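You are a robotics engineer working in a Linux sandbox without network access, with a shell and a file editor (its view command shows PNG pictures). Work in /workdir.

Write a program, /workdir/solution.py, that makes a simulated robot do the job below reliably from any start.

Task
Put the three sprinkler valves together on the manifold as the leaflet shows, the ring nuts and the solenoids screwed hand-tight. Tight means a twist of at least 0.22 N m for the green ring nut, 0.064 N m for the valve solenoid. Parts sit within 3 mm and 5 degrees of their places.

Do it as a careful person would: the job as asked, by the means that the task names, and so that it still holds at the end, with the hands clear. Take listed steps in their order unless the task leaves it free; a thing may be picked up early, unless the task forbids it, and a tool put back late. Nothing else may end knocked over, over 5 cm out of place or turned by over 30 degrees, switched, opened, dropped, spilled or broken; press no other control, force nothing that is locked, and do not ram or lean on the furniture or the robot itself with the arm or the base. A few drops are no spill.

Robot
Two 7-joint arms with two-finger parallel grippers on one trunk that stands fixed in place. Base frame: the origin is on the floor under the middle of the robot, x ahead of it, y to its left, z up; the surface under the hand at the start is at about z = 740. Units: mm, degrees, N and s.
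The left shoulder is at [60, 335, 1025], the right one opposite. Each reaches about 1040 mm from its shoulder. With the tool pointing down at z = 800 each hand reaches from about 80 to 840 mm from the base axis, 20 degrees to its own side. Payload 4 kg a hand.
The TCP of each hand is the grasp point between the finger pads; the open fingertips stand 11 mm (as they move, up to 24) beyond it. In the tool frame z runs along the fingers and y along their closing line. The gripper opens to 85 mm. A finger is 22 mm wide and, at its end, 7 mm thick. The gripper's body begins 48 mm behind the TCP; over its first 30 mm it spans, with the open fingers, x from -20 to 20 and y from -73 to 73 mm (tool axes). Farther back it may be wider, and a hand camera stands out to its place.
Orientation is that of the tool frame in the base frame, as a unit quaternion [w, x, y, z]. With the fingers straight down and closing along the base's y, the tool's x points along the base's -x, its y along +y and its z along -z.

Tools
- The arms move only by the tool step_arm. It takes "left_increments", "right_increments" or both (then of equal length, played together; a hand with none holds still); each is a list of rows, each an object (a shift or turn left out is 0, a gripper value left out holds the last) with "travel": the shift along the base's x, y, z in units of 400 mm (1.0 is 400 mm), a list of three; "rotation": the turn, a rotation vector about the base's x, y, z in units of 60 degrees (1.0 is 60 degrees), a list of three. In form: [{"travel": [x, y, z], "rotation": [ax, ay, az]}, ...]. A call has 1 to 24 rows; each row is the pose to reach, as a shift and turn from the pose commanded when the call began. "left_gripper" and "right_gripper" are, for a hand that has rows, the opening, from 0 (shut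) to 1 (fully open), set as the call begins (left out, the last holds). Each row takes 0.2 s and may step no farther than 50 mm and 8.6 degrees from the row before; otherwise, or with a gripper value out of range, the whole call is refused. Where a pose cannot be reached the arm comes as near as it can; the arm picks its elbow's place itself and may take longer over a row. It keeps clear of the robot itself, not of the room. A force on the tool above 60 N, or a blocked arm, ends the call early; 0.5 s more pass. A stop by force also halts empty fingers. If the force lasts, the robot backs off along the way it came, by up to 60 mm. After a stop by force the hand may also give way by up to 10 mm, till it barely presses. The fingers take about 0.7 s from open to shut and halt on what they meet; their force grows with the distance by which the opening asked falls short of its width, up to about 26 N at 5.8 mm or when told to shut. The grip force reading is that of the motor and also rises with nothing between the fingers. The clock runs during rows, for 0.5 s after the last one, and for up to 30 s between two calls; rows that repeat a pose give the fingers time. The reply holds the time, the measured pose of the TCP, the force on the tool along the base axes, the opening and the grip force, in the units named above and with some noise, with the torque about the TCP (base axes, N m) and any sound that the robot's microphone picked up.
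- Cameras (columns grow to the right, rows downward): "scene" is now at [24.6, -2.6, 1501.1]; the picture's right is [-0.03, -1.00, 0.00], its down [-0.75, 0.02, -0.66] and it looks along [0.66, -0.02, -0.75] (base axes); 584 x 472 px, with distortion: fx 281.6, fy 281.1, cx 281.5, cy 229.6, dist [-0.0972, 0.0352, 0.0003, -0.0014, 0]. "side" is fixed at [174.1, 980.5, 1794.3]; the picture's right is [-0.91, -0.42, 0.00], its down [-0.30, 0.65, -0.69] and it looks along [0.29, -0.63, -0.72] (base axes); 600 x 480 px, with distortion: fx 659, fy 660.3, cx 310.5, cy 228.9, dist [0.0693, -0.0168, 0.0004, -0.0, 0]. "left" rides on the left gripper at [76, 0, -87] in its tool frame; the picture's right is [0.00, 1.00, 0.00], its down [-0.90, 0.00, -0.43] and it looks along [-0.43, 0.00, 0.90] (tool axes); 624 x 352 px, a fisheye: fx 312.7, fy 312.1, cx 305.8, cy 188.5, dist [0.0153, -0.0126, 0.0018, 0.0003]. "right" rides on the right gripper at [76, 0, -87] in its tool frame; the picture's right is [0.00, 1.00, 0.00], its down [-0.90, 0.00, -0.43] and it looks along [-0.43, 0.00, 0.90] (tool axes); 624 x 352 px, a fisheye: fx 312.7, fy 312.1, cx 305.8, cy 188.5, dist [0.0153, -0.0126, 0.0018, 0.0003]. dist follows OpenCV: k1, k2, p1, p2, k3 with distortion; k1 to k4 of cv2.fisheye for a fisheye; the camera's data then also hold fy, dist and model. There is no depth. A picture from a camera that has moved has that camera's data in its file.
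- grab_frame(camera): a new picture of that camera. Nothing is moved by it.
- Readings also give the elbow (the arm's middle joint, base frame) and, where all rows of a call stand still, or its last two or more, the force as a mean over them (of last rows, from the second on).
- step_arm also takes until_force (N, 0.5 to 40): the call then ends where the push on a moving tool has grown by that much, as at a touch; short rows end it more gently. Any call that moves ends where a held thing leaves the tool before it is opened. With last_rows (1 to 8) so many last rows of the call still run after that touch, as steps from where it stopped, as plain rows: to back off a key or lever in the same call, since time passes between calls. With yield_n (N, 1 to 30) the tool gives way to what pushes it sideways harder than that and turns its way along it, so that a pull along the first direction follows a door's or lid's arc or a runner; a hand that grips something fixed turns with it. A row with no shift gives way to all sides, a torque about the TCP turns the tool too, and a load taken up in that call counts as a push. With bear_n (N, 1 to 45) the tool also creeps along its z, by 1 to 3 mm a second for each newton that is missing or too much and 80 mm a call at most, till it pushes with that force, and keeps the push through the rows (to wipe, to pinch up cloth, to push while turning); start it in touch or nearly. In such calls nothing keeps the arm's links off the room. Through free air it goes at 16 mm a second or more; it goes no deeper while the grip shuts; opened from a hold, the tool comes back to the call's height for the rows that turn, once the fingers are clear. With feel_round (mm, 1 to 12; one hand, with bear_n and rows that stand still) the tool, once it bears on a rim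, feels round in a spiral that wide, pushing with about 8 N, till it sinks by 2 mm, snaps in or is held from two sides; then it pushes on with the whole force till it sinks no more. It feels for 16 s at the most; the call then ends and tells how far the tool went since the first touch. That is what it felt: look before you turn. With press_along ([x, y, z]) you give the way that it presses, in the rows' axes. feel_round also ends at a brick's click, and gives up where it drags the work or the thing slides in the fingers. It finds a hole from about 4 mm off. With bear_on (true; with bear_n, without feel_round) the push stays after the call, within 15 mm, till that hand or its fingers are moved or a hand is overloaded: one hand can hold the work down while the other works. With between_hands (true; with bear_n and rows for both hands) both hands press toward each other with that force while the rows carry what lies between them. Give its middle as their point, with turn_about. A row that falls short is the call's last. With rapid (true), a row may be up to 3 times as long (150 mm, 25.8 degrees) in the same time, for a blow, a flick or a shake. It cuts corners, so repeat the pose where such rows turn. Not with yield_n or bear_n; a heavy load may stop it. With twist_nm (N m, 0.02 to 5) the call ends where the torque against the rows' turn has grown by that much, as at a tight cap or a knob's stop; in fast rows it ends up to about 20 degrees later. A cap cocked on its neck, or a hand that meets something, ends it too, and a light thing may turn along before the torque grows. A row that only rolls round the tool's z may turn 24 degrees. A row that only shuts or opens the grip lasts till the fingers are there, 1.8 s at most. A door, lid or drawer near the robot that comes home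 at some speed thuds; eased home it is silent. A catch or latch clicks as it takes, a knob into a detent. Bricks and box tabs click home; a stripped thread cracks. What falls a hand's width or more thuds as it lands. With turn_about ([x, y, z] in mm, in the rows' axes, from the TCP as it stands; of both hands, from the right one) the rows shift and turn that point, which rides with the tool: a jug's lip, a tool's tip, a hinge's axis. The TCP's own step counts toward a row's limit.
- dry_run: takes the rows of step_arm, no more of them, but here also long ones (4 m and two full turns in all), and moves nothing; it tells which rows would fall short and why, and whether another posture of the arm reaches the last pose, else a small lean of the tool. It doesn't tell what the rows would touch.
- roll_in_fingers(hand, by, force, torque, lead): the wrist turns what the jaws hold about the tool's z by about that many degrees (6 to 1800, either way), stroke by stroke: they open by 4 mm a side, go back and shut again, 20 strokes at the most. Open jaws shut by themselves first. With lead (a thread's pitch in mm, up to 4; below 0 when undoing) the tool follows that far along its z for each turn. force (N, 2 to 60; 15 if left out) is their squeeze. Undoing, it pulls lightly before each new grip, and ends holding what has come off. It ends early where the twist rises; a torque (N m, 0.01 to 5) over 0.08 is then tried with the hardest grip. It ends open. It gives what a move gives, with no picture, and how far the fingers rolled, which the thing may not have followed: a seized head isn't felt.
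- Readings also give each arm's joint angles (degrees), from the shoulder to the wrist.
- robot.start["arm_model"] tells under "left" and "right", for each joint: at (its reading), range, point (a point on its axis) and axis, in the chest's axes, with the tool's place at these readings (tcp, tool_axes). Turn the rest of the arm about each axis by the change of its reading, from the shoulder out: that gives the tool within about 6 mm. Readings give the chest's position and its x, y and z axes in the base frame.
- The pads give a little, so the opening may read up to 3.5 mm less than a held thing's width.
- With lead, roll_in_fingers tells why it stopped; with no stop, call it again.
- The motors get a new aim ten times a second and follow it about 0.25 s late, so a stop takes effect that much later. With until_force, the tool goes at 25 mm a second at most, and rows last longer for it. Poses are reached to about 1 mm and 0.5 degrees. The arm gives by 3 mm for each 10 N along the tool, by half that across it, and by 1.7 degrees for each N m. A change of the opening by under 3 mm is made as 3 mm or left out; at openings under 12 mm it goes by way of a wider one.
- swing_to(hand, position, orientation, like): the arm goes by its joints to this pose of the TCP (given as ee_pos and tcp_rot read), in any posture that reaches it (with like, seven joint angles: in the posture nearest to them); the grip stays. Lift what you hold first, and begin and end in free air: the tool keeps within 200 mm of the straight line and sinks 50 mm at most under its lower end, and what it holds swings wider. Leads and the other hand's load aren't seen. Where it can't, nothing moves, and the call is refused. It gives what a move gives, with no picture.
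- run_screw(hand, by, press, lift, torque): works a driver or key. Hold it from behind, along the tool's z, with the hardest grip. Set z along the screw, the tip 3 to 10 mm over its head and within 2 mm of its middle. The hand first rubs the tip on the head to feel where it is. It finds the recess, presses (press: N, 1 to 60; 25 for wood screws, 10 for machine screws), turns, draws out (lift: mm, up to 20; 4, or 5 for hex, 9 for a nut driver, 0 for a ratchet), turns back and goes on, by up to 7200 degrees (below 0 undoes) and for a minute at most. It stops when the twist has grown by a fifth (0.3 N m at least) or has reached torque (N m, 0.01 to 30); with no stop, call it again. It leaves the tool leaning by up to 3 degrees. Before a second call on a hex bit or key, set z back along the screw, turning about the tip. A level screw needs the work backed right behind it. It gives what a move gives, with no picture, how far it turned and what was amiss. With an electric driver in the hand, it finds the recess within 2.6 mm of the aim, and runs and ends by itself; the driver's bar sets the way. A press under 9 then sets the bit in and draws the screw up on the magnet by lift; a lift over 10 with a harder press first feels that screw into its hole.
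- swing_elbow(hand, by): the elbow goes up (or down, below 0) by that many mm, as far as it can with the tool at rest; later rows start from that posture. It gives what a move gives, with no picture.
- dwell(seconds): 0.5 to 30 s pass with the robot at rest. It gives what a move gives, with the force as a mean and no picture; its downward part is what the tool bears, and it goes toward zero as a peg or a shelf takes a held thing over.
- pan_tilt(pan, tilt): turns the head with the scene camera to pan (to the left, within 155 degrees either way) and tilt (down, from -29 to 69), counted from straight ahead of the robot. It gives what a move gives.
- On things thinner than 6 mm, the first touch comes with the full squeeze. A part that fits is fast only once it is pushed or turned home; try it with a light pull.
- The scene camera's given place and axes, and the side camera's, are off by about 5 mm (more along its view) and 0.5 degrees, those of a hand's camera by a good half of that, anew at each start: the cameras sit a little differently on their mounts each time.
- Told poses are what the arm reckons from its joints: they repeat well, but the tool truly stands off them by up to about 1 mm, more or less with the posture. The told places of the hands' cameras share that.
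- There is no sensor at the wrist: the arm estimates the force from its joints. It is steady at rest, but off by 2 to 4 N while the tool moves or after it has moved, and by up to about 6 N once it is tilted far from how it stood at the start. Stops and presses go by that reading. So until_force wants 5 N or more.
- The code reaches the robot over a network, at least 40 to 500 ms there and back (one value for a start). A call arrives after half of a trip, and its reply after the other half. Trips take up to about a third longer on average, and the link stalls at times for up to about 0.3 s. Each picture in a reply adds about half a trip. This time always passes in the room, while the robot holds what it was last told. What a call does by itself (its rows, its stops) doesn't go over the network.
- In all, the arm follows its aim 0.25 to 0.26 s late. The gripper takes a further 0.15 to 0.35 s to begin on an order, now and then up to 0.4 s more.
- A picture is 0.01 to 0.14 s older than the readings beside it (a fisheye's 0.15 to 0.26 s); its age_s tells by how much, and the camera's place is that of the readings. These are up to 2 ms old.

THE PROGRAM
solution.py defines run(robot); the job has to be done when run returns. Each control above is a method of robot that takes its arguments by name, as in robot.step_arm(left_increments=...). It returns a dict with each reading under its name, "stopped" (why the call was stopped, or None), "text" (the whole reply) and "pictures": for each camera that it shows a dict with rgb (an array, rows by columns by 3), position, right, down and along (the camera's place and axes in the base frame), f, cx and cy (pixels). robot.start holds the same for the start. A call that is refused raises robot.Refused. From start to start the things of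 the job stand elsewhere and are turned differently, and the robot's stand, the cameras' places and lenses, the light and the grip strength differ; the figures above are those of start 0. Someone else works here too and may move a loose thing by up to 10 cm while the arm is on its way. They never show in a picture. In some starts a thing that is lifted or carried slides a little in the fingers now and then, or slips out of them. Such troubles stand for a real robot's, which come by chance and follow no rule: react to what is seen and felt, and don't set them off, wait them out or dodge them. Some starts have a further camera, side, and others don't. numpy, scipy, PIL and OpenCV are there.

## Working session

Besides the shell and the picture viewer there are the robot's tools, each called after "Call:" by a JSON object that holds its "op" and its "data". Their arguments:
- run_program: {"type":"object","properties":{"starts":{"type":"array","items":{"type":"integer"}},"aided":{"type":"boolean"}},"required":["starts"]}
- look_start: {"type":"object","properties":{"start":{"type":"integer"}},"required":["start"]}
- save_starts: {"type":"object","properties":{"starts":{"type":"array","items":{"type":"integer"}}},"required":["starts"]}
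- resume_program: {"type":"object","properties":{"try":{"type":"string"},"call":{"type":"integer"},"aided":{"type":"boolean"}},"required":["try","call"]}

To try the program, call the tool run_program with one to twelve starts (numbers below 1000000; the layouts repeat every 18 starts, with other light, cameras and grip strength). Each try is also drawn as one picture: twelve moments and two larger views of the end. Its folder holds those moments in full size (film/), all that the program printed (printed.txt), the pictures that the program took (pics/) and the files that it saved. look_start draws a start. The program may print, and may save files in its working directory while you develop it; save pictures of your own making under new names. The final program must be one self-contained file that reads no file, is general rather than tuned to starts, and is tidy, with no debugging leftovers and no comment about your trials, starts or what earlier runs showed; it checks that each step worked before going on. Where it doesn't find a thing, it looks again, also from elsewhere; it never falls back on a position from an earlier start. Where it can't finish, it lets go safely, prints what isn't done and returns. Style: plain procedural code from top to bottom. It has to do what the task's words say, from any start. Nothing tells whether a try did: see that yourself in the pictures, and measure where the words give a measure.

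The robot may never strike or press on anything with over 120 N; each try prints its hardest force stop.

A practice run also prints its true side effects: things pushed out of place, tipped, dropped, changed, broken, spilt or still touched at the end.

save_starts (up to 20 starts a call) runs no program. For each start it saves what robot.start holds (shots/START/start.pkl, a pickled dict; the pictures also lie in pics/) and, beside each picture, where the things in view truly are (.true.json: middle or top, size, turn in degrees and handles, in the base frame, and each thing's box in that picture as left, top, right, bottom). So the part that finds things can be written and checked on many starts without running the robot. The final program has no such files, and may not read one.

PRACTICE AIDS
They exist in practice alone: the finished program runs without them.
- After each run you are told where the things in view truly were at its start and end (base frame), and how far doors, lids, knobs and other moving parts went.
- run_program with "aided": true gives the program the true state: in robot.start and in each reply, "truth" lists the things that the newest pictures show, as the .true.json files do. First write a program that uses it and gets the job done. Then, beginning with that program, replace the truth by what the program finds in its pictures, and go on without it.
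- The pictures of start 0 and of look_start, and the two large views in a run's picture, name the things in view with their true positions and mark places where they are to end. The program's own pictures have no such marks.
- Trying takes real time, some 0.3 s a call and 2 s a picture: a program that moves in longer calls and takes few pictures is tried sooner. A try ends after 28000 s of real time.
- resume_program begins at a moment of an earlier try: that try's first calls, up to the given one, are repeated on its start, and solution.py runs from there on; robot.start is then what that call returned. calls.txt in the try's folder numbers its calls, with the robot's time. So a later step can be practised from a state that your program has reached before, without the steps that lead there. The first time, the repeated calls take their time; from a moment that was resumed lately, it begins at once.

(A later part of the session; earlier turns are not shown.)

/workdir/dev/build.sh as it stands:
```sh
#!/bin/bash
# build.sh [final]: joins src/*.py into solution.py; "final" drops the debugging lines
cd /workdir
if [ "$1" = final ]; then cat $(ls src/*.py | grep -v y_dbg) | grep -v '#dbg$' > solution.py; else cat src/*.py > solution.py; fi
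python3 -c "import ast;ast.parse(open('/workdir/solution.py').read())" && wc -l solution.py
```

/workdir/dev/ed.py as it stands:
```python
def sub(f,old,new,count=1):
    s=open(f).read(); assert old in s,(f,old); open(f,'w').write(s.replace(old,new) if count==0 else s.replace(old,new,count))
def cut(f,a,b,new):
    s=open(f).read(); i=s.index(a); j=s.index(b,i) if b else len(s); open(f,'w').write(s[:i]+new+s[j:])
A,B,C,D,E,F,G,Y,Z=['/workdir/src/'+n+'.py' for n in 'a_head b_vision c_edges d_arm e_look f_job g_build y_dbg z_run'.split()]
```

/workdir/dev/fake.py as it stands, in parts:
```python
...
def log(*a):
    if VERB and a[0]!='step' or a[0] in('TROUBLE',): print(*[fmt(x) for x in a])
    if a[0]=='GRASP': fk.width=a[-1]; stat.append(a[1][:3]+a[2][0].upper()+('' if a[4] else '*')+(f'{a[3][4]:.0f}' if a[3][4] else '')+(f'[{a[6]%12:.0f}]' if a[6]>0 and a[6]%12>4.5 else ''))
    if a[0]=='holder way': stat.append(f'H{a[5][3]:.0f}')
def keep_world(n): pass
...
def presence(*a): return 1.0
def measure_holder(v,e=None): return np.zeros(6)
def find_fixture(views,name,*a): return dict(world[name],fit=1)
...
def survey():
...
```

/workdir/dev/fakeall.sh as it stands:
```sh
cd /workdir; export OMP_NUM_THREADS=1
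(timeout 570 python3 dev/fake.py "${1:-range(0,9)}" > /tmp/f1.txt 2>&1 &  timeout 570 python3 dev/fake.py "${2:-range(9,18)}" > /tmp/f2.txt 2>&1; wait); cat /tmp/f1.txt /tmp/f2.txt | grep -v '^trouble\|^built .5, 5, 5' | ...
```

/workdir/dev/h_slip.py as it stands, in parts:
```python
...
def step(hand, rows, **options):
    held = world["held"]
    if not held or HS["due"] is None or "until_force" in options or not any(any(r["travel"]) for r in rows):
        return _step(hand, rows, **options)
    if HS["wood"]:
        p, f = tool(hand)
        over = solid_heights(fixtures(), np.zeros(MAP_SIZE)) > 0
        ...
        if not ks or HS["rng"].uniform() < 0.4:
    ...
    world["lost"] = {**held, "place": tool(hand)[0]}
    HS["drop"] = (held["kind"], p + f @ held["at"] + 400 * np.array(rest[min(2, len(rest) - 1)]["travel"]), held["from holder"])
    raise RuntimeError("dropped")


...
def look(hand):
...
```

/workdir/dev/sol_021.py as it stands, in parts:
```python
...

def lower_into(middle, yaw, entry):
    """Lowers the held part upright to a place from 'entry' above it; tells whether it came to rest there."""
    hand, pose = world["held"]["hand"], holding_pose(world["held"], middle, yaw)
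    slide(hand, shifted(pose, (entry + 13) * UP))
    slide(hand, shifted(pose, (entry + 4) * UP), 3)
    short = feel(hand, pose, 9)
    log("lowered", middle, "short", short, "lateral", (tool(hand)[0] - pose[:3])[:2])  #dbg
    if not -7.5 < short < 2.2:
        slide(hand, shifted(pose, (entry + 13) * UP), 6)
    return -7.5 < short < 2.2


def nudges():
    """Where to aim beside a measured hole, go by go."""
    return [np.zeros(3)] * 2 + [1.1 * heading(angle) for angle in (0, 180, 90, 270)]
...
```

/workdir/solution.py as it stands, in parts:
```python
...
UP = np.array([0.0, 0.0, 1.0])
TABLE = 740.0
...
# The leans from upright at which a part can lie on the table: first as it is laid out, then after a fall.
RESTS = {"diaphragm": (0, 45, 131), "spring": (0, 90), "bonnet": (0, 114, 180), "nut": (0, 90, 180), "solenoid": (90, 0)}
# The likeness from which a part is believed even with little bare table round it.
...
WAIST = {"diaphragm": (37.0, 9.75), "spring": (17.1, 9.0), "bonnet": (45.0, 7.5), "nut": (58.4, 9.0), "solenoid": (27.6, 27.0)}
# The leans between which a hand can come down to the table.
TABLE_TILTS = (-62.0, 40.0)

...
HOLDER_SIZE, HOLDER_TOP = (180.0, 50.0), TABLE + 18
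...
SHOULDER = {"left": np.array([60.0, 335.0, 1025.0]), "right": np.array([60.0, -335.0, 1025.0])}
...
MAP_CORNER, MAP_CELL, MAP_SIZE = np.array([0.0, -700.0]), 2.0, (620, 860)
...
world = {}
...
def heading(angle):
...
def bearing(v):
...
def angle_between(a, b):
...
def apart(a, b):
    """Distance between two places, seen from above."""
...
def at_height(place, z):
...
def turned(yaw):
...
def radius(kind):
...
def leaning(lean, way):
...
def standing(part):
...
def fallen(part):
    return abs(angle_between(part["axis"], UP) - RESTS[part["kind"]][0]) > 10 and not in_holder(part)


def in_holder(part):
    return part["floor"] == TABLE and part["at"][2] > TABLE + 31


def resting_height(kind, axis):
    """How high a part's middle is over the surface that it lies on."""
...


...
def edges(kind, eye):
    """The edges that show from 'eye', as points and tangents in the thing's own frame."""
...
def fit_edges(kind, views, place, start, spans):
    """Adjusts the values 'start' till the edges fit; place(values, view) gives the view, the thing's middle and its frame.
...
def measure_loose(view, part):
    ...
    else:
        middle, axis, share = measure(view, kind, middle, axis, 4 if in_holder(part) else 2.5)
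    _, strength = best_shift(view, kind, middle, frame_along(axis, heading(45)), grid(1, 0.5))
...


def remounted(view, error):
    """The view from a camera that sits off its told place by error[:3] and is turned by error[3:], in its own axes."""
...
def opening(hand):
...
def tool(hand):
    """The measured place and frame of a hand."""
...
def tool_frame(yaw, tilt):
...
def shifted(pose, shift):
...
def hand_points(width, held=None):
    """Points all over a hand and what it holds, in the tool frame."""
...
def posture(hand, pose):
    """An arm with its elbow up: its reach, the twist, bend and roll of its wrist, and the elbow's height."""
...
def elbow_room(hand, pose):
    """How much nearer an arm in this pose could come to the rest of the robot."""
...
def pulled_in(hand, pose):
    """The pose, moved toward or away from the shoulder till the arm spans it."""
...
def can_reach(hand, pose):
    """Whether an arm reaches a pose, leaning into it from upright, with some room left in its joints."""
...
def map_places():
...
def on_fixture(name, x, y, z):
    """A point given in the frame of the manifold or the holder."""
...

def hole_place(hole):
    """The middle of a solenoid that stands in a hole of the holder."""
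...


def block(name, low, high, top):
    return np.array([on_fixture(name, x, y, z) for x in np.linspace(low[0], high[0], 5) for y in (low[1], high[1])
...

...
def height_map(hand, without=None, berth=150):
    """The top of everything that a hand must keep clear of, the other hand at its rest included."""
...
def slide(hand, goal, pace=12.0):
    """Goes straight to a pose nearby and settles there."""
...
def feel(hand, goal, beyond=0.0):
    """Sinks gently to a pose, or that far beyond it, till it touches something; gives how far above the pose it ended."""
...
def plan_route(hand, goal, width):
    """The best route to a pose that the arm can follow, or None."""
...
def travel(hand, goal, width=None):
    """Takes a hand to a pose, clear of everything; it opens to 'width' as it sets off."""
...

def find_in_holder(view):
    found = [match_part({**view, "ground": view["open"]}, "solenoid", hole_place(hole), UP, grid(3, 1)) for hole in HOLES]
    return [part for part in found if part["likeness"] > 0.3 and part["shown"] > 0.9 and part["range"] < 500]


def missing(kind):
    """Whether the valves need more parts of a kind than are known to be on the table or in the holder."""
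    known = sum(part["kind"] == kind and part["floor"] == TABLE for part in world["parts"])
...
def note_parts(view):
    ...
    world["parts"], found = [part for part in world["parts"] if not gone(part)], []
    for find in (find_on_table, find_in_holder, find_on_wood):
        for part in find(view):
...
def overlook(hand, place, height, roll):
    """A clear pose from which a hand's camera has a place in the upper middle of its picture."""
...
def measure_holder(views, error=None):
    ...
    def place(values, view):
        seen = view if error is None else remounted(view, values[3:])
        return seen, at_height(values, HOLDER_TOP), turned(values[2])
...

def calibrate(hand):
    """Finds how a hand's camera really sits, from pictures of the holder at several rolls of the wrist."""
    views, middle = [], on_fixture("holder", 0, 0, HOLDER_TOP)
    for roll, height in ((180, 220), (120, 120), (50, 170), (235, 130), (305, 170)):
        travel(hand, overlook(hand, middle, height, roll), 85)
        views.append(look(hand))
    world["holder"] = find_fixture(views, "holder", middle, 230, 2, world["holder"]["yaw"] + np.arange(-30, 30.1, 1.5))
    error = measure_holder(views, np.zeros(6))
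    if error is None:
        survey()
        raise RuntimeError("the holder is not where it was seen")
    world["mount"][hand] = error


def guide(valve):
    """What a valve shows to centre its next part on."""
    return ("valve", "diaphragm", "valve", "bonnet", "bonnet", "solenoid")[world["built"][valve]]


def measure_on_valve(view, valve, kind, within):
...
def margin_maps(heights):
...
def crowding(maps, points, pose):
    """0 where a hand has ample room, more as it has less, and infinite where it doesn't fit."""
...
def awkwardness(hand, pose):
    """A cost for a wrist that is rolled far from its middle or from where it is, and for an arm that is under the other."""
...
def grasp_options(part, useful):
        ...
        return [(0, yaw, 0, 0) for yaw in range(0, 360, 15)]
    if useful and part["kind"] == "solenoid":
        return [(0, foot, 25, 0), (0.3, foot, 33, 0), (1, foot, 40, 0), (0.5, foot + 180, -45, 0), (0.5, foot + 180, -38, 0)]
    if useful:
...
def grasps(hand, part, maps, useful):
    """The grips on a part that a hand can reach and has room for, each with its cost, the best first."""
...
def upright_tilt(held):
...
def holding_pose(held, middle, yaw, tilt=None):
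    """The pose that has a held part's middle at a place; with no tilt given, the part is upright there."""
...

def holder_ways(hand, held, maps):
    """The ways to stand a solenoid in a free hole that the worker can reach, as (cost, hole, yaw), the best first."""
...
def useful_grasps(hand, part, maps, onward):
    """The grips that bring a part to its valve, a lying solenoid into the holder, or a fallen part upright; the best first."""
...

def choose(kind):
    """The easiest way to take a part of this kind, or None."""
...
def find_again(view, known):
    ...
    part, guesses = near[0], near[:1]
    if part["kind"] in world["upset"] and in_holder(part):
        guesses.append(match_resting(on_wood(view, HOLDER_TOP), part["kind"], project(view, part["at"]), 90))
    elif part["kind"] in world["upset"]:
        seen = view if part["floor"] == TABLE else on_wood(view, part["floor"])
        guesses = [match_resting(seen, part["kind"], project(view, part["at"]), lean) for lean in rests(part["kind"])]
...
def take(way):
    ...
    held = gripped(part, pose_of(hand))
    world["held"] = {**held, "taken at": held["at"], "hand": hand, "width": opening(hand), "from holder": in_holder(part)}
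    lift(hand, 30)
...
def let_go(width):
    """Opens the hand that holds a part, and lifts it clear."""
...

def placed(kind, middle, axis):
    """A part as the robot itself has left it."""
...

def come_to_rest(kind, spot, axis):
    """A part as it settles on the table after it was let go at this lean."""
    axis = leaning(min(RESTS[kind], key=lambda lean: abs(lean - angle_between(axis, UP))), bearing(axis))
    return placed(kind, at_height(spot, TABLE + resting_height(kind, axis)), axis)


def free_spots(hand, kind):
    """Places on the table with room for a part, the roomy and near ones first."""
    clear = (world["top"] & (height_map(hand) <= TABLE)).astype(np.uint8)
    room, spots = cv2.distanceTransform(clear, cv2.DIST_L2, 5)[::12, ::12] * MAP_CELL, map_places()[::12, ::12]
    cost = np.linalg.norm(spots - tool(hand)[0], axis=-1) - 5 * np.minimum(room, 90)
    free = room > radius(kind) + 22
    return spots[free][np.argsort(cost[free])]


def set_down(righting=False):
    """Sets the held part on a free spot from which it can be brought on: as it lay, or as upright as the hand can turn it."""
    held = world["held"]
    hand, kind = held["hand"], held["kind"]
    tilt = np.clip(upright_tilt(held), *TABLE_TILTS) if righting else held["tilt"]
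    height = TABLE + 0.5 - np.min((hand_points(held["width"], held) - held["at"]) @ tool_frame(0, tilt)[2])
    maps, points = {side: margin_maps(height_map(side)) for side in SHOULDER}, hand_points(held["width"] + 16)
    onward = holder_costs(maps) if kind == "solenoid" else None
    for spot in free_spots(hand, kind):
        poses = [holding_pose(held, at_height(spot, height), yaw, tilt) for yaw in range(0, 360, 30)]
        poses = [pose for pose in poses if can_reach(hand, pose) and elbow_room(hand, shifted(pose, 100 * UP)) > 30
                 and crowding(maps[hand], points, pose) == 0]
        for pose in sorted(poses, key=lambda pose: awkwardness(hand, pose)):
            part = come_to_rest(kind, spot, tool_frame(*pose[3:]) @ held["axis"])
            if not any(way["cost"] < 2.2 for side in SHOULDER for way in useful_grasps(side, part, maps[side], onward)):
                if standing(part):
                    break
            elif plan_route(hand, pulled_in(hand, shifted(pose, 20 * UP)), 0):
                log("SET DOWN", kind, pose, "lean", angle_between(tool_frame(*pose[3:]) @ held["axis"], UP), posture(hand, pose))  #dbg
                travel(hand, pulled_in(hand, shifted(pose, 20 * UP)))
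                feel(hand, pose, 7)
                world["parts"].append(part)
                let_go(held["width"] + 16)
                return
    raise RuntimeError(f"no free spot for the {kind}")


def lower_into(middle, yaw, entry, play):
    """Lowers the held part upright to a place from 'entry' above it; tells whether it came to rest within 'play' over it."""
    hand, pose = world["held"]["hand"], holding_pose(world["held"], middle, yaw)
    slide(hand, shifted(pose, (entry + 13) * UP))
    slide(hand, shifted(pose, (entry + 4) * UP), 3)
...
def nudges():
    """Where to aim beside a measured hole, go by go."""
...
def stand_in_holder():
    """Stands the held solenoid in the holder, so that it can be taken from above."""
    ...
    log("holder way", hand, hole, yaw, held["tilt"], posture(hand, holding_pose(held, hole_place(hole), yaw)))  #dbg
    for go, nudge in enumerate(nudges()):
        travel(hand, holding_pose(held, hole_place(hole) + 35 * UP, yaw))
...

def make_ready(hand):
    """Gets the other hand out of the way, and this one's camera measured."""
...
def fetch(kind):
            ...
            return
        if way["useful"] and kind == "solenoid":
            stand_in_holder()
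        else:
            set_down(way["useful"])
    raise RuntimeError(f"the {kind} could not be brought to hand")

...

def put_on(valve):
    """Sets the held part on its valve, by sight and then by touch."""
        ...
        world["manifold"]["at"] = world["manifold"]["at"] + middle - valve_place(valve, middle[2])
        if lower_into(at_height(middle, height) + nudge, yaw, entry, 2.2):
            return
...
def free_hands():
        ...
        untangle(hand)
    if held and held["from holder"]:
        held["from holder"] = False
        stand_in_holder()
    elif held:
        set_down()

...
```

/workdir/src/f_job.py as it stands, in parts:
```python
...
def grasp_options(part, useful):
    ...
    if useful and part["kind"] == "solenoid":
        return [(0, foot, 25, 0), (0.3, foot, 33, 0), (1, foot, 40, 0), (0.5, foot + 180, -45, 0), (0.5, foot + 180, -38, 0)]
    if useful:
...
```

```bash
cd /workdir; cp -r src dev/src_028; python3 - <<'E'
exec(open('/workdir/dev/ed.py').read())
sub(A,'"solenoid": (90, 0)}','"solenoid": (90, 0, 180)}')
sub(A,'''# The leans between which a hand can come down to the table.
TABLE_TILTS = (-62.0, 40.0)''','''# The leans between which a hand can come down to the table, and to a solenoid that stands on it.
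TABLE_TILTS, SOLENOID_TILTS = (-62.0, 40.0), (-68.0, 54.0)''')
sub(B,''' > 10 and not in_holder(part)
''',''' > 10
''')
cut(B,'def in_holder(part):','def resting_height','')
sub(C,'4 if in_holder(part) else 2.5','2.5')
cut(D,'def hole_place(hole):','def block(','')
cut(E,'def find_in_holder(view):','def missing(','')
sub(E,'known to be on the table or in the holder.','known to be on the table.')
sub(E,''' and part["range"] < 500
            and not (part["kind"] == "solenoid" and standing(part))]''',''' and part["range"] < 500]''')
sub(E,'(find_on_table, find_in_holder, find_on_wood)','(find_on_table, find_on_wood)')
cut(E,'def measure_holder(','def guide(','''def calibrate(hand):
    """Finds how a hand's camera really sits, from the holder's edges as seen at several rolls of the wrist."""
    def place(values, view):
        return remounted(view, values[3:]), at_height(values, HOLDER_TOP), turned(values[2])

    views, middle = [], on_fixture("holder", 0, 0, HOLDER_TOP)
    for roll, height in ((180, 220), (120, 120), (50, 170), (235, 130), (305, 170)):
        travel(hand, overlook(hand, middle, height, roll), 85)
        views.append(look(hand))
    rough = find_fixture(views, "holder", middle, 230, 2, world["holder"]["yaw"] + np.arange(-30, 30.1, 1.5))
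    values, share = fit_edges("holder", views, place, [*rough["at"][:2], rough["yaw"], *np.zeros(6)], (12, 9, 6, 4, 3, 2, 2))
    log("holder", values, share)  #dbg
    if share < 0.45:
        survey()
        raise RuntimeError("the holder is not where it was seen")
    world["holder"], world["mount"][hand] = {"at": at_height(values, 0), "yaw": values[2]}, values[3:]


''')
sub(F,'''    if useful and part["kind"] == "solenoid":
''','''    if useful and part["kind"] == "solenoid" and lean < 100:
''')
cut(F,'def holder_ways(','def choose(','''def useful_grasps(hand, part, maps):
    """The grips that bring a standing part to its valve, or any other part upright; the best first."""
    return grasps(hand, part, maps, True) if hand == world["worker"] or not standing(part) else []


def plans(part, hands):
    """The ways for these hands to take a part, each marked with whether it brings the part on, the best first."""
    ways, doubt = [], 20 * max(0.0, 0.45 - part["likeness"]) + 14 * (part["free"] < 0.85)
    for hand in hands:
        maps, extra = margin_maps(height_map(hand, part)), doubt + 20 * (not standing(part)) + (hand != world["worker"])
        for useful, found in ((True, useful_grasps(hand, part, maps)), (False, grasps(hand, part, maps, False))):
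            ways += [{**way, "cost": way["cost"] + extra + 12 * (not useful), "hand": hand, "part": part, "useful": useful}
                     for way in found[:1]]
    return sorted(ways, key=lambda way: way["cost"])


''')
cut(F,'    if part["kind"] in world["upset"] and in_holder(part):','        seen = view if','    if part["kind"] in world["upset"]:\n')
sub(F,', "width": opening(hand), "from holder": in_holder(part)}',', "width": opening(hand)}')
cut(F,'def placed(kind','def free_spots','''def come_to_rest(kind, spot, axis):
    """A part as it settles on the table after it was let go at this lean."""
    axis = leaning(min(RESTS[kind], key=lambda lean: abs(lean - angle_between(axis, UP))), bearing(axis))
    return {"kind": kind, "at": at_height(spot, TABLE + resting_height(kind, axis)), "axis": axis, "floor": TABLE,
            "likeness": 1.0, "shown": 1.0, "free": 1.0, "range": 400.0, "placed": True}


''')
cut(F,'def free_spots','def make_ready','''def free_spots(hand, kind):
    """Places on the table with room for a part; first those that are near, roomy and well away from the edges."""
    room, inland = (cv2.distanceTransform(mask.astype(np.uint8), cv2.DIST_L2, 5)[::12, ::12] * MAP_CELL
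                    for mask in (world["top"] & (height_map(hand) <= TABLE), world["top"]))
    spots, free = map_places()[::12, ::12], room > radius(kind) + 22
    cost = np.linalg.norm(spots - tool(hand)[0], axis=-1) - 5 * np.minimum(room, 90) - 3 * np.minimum(inland, 180)
    return spots[free][np.argsort(cost[free])]


def set_down(righting=False):
    """Sets the held part on a free spot from which it can be brought on: as it lay, or as upright as the hand can turn it."""
    held = world["held"]
    hand, kind, tilt = held["hand"], held["kind"], held["tilt"]
    if righting:
        world["upset"].add(kind)
        tilt = upright_tilt(held)
        if not (kind == "solenoid" and SOLENOID_TILTS[0] < tilt < SOLENOID_TILTS[1]):
            tilt = np.clip(tilt, *TABLE_TILTS)
    height = TABLE + 0.5 - np.min((hand_points(held["width"], held) - held["at"]) @ tool_frame(0, tilt)[2])
    maps, points = {side: margin_maps(height_map(side)) for side in SHOULDER}, hand_points(held["width"] + 16)
    for spot in free_spots(hand, kind):
        poses = [holding_pose(held, at_height(spot, height), yaw, tilt) for yaw in range(0, 360, 30)]
        poses = [pose for pose in poses if can_reach(hand, pose) and elbow_room(hand, shifted(pose, 100 * UP)) > 30
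                 and crowding(maps[hand], points, pose) == 0]
        for pose in sorted(poses, key=lambda pose: awkwardness(hand, pose)):
            part = come_to_rest(kind, spot, tool_frame(*pose[3:]) @ held["axis"])
            if not any(way["cost"] < 2.2 for side in SHOULDER for way in useful_grasps(side, part, maps[side])):
                if standing(part):
                    break
            elif plan_route(hand, pulled_in(hand, shifted(pose, 20 * UP)), 0):
                log("SET DOWN", kind, pose, "lean", angle_between(tool_frame(*pose[3:]) @ held["axis"], UP), posture(hand, pose))  #dbg
                travel(hand, pulled_in(hand, shifted(pose, 20 * UP)))
                feel(hand, pose, 7)
                world["parts"].append(part)
                let_go(held["width"] + 16)
                return
    raise RuntimeError(f"no free spot for the {kind}")


''')
sub(F,'''        if way["useful"] and kind == "solenoid":
            stand_in_holder()
        else:
            set_down(way["useful"])
''','''        set_down(way["useful"])
''')
sub(G,'''def put_on(valve):''','''def lower_into(middle, yaw, entry):
    """Lowers the held part upright to a place from 'entry' above it; tells whether it came to rest there."""
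    hand, pose = world["held"]["hand"], holding_pose(world["held"], middle, yaw)
    slide(hand, shifted(pose, (entry + 13) * UP))
    slide(hand, shifted(pose, (entry + 4) * UP), 3)
    short = feel(hand, pose, 9)
    log("lowered", middle, "short", short, "lateral", (tool(hand)[0] - pose[:3])[:2])  #dbg
    if -7.5 < short < 2.2:
        return True
    slide(hand, shifted(pose, (entry + 13) * UP), 6)
    return False


def put_on(valve):''')
sub(G,'enumerate(nudges())','enumerate([np.zeros(3)] * 2 + [1.1 * heading(angle) for angle in (0, 180, 90, 270)])')
sub(G,'yaw, entry, 2.2)','yaw, entry)')
sub(G,'''    if held and held["from holder"]:
        held["from holder"] = False
        stand_in_holder()
    elif held:
''','''    if held:
''')
f='/workdir/dev/fake.py'
sub(f,"def measure_holder(v,e=None): return np.zeros(6)","def fit_edges(k,v,p,start,s): return np.array(start),1")
sub(f,"    if a[0]=='holder way': stat.append(f'H{a[5][3]:.0f}')","    if a[0]=='SET DOWN' and a[1]=='solenoid': stat.append(f'>{apart(a[2],tool(world[\"held\"][\"hand\"])[0]):.0f}e{a[2][0]-map_places()[world[\"top\"]][0,0]:.0f}')")
sub('/workdir/dev/h_slip.py','held["from holder"])','False)')
E
bash dev/build.sh; grep -n "in_holder\|hole_place\|placed(\|nudges" solution.py; bash dev/fakeall.sh "range(0,5)" "range(9,14)" | sed 's/dia[LR][^ ]* //g; s/spr[LR][^ ]* //g; s/bon[LR][^ ]* //g; s/nut[LR][^ ]* //g' | grep -v "^All"
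```

```text
1626 solution.py
0 sim 1532 cpu 48 solL25[9] >257e246 solL solR40[11] >75e205 solL solR*-30[12] >150e168 solL25[8] >92e246 solL
1 sim 1437 cpu 47 solL* >168e188 solL25[8] >50e246 solL solL*15 >162e196 solL25[8] >91e284 solL solR*20[5] >367e189 solL25[8] >51e246 solL
2 sim 1494 cpu 49 solL25[9] >166e220 solL solR25[11] >198e252 solL solR25 >248e182 solL
3 sim 1447 cpu 37 solR25[9] >529e378 solL solR*-15[11] >20e153 solL25[8] >211e346 solL solL*-15[12] >156e178 solR25[9] >153e330 solL
4 sim 1358 cpu 39 solL25[8] >103e208 solL solL25 >48e210 solL solL* >190e173 solL25[8] >16e186 solL
9 sim 1552 cpu 43 solR25[9] >224e182 solL solR25[9] >262e214 solL solR*[9] >155e190 solL25[8] >147e334 solL
10 sim 1398 cpu 43 solL25[9] >119e412 solL solL25 >276e238 solL solR*[9] >48e82 solL25[8] >220e276 solL
11 sim 1544 cpu 52 solL25[8] >172e202 solL solL25[11] >83e178 solL solR*-15[10] >126e315 solL-38[9] >170e140 solL
12 sim 1370 cpu 36 solL25[8] >59e166 solL solL25[8] >154e166 solL solL*[8] >66e417 solL25[9] >8e412 solL
13 sim 1373 cpu 38 solL25[8] >211e246 solL solL*[8] >79e185 solL25[8] >36e212 solL solR*[11] >244e188 solR25[9] >8e196 solL
```

```bash
cd /workdir; python3 - <<'E'
exec(open('/workdir/dev/ed.py').read())
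sub(F,'''        return [(0, foot, 25, 0), (0.3, foot, 33, 0), (1, foot, 40, 0), (0.5, foot + 180, -45, 0), (0.5, foot + 180, -38, 0)]''',
'''        return ([(cost, foot, tilt, 0) for cost, tilt in ((1.2, 25), (0.5, 33), (0.2, 40))]
                + [(cost, foot + 180, tilt, 0) for cost, tilt in ((1.2, -38), (0, -45), (0.2, -53))])''')
E
bash dev/fakeall.sh "range(0,9)" "range(9,18)" | sed 's/dia[LR][^ ]* //g; s/spr[LR][^ ]* //g; s/bon[LR][^ ]* //g; s/nut[LR][^ ]* //g; s/sol//g' | grep -v "^All"
```

```text
0 sim 1531 cpu 47 L25[11] >257e246 L R40[11] >75e205 L R*-30[12] >150e168 L40[9] >56e222 L
1 sim 1442 cpu 43 L* >168e188 L33[9] >17e201 L L*15 >162e196 L40[8] >71e267 L R*20[5] >367e189 L-45[9] >15e201 L
2 sim 1496 cpu 43 L40[10] >156e220 L R25 >198e252 L R25 >248e182 L
3 sim 1441 cpu 37 R40[9] >255e286 L R*-15[11] >20e153 L40[8] >193e353 L L*-15[12] >156e178 R25[11] >153e330 L
4 sim 1357 cpu 39 L40[8] >75e183 L L40 >10e162 L L* >190e173 L33[9] >18e187 L
5 sim 1356 cpu 36 L40[8] >85e209 L L*[8] >177e192 L40[8] >12e204 L R*[10] >229e189 L33[9] >7e185 L
6 sim 1342 cpu 36 L40[8] >290e231 L L*[8] >102e176 L40[8] >24e200 L L*[11] >240e173 L40[8] >14e183 L
7 sim 1402 cpu 40 L40[8] >156e188 L L40[9] >146e188 L L*[8] >25e392 L33[9] >4e392 L
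8 sim 1508 cpu 44 R40[10] >8e181 L L*[8] >136e177 L33[9] >25e198 L L*15[10] >165e342 L33[9] >27e335 L
9 sim 1550 cpu 42 R40[9] >197e183 L R25[11] >262e214 L R*[9] >155e190 L40[8] >105e293 L
10 sim 1398 cpu 40 L25[10] >119e412 L L25 >276e238 L R*[9] >48e82 L25[10] >220e276 L
11 sim 1539 cpu 45 L40[8] >173e202 L L25 >83e178 L R*-15[10] >126e315 L-38[9] >170e140 L
12 sim 1368 cpu 38 L33[9] >192e215 L L25[9] >59e166 L L*[8] >66e417 L33[9] >7e413 L
13 sim 1364 cpu 39 L40[8] >209e248 L L*[8] >79e185 L40[9] >14e188 L R*[11] >244e188 R40[10] >7e181 L
14 sim 1418 cpu 43 L40[8] >213e287 L L40[8] >31e198 L L33[9] >310e174 L
15 sim 1497 cpu 41 L40[8] >173e221 L L*[11] >205e177 L25[9] >102e286 L R*20 >343e180 L33[9] >41e187 L
16 sim 1232 cpu 35 L40[9] >117e212 L L40[8] >151e188 L L40[10] >112e188 L
   LIMIT ('left', array([ 536.,  325., 1060.,    0.,    0.]), array([ 588.,    0.,   82.,    1., 1412.]), 1)
17 sim 1313 cpu 37 L40[8] >25e210 L R40[9] >162e186 L L25[9] >134e166 L
```

```bash
cd /workdir; bash dev/build.sh
```

```text
1627 solution.py
```

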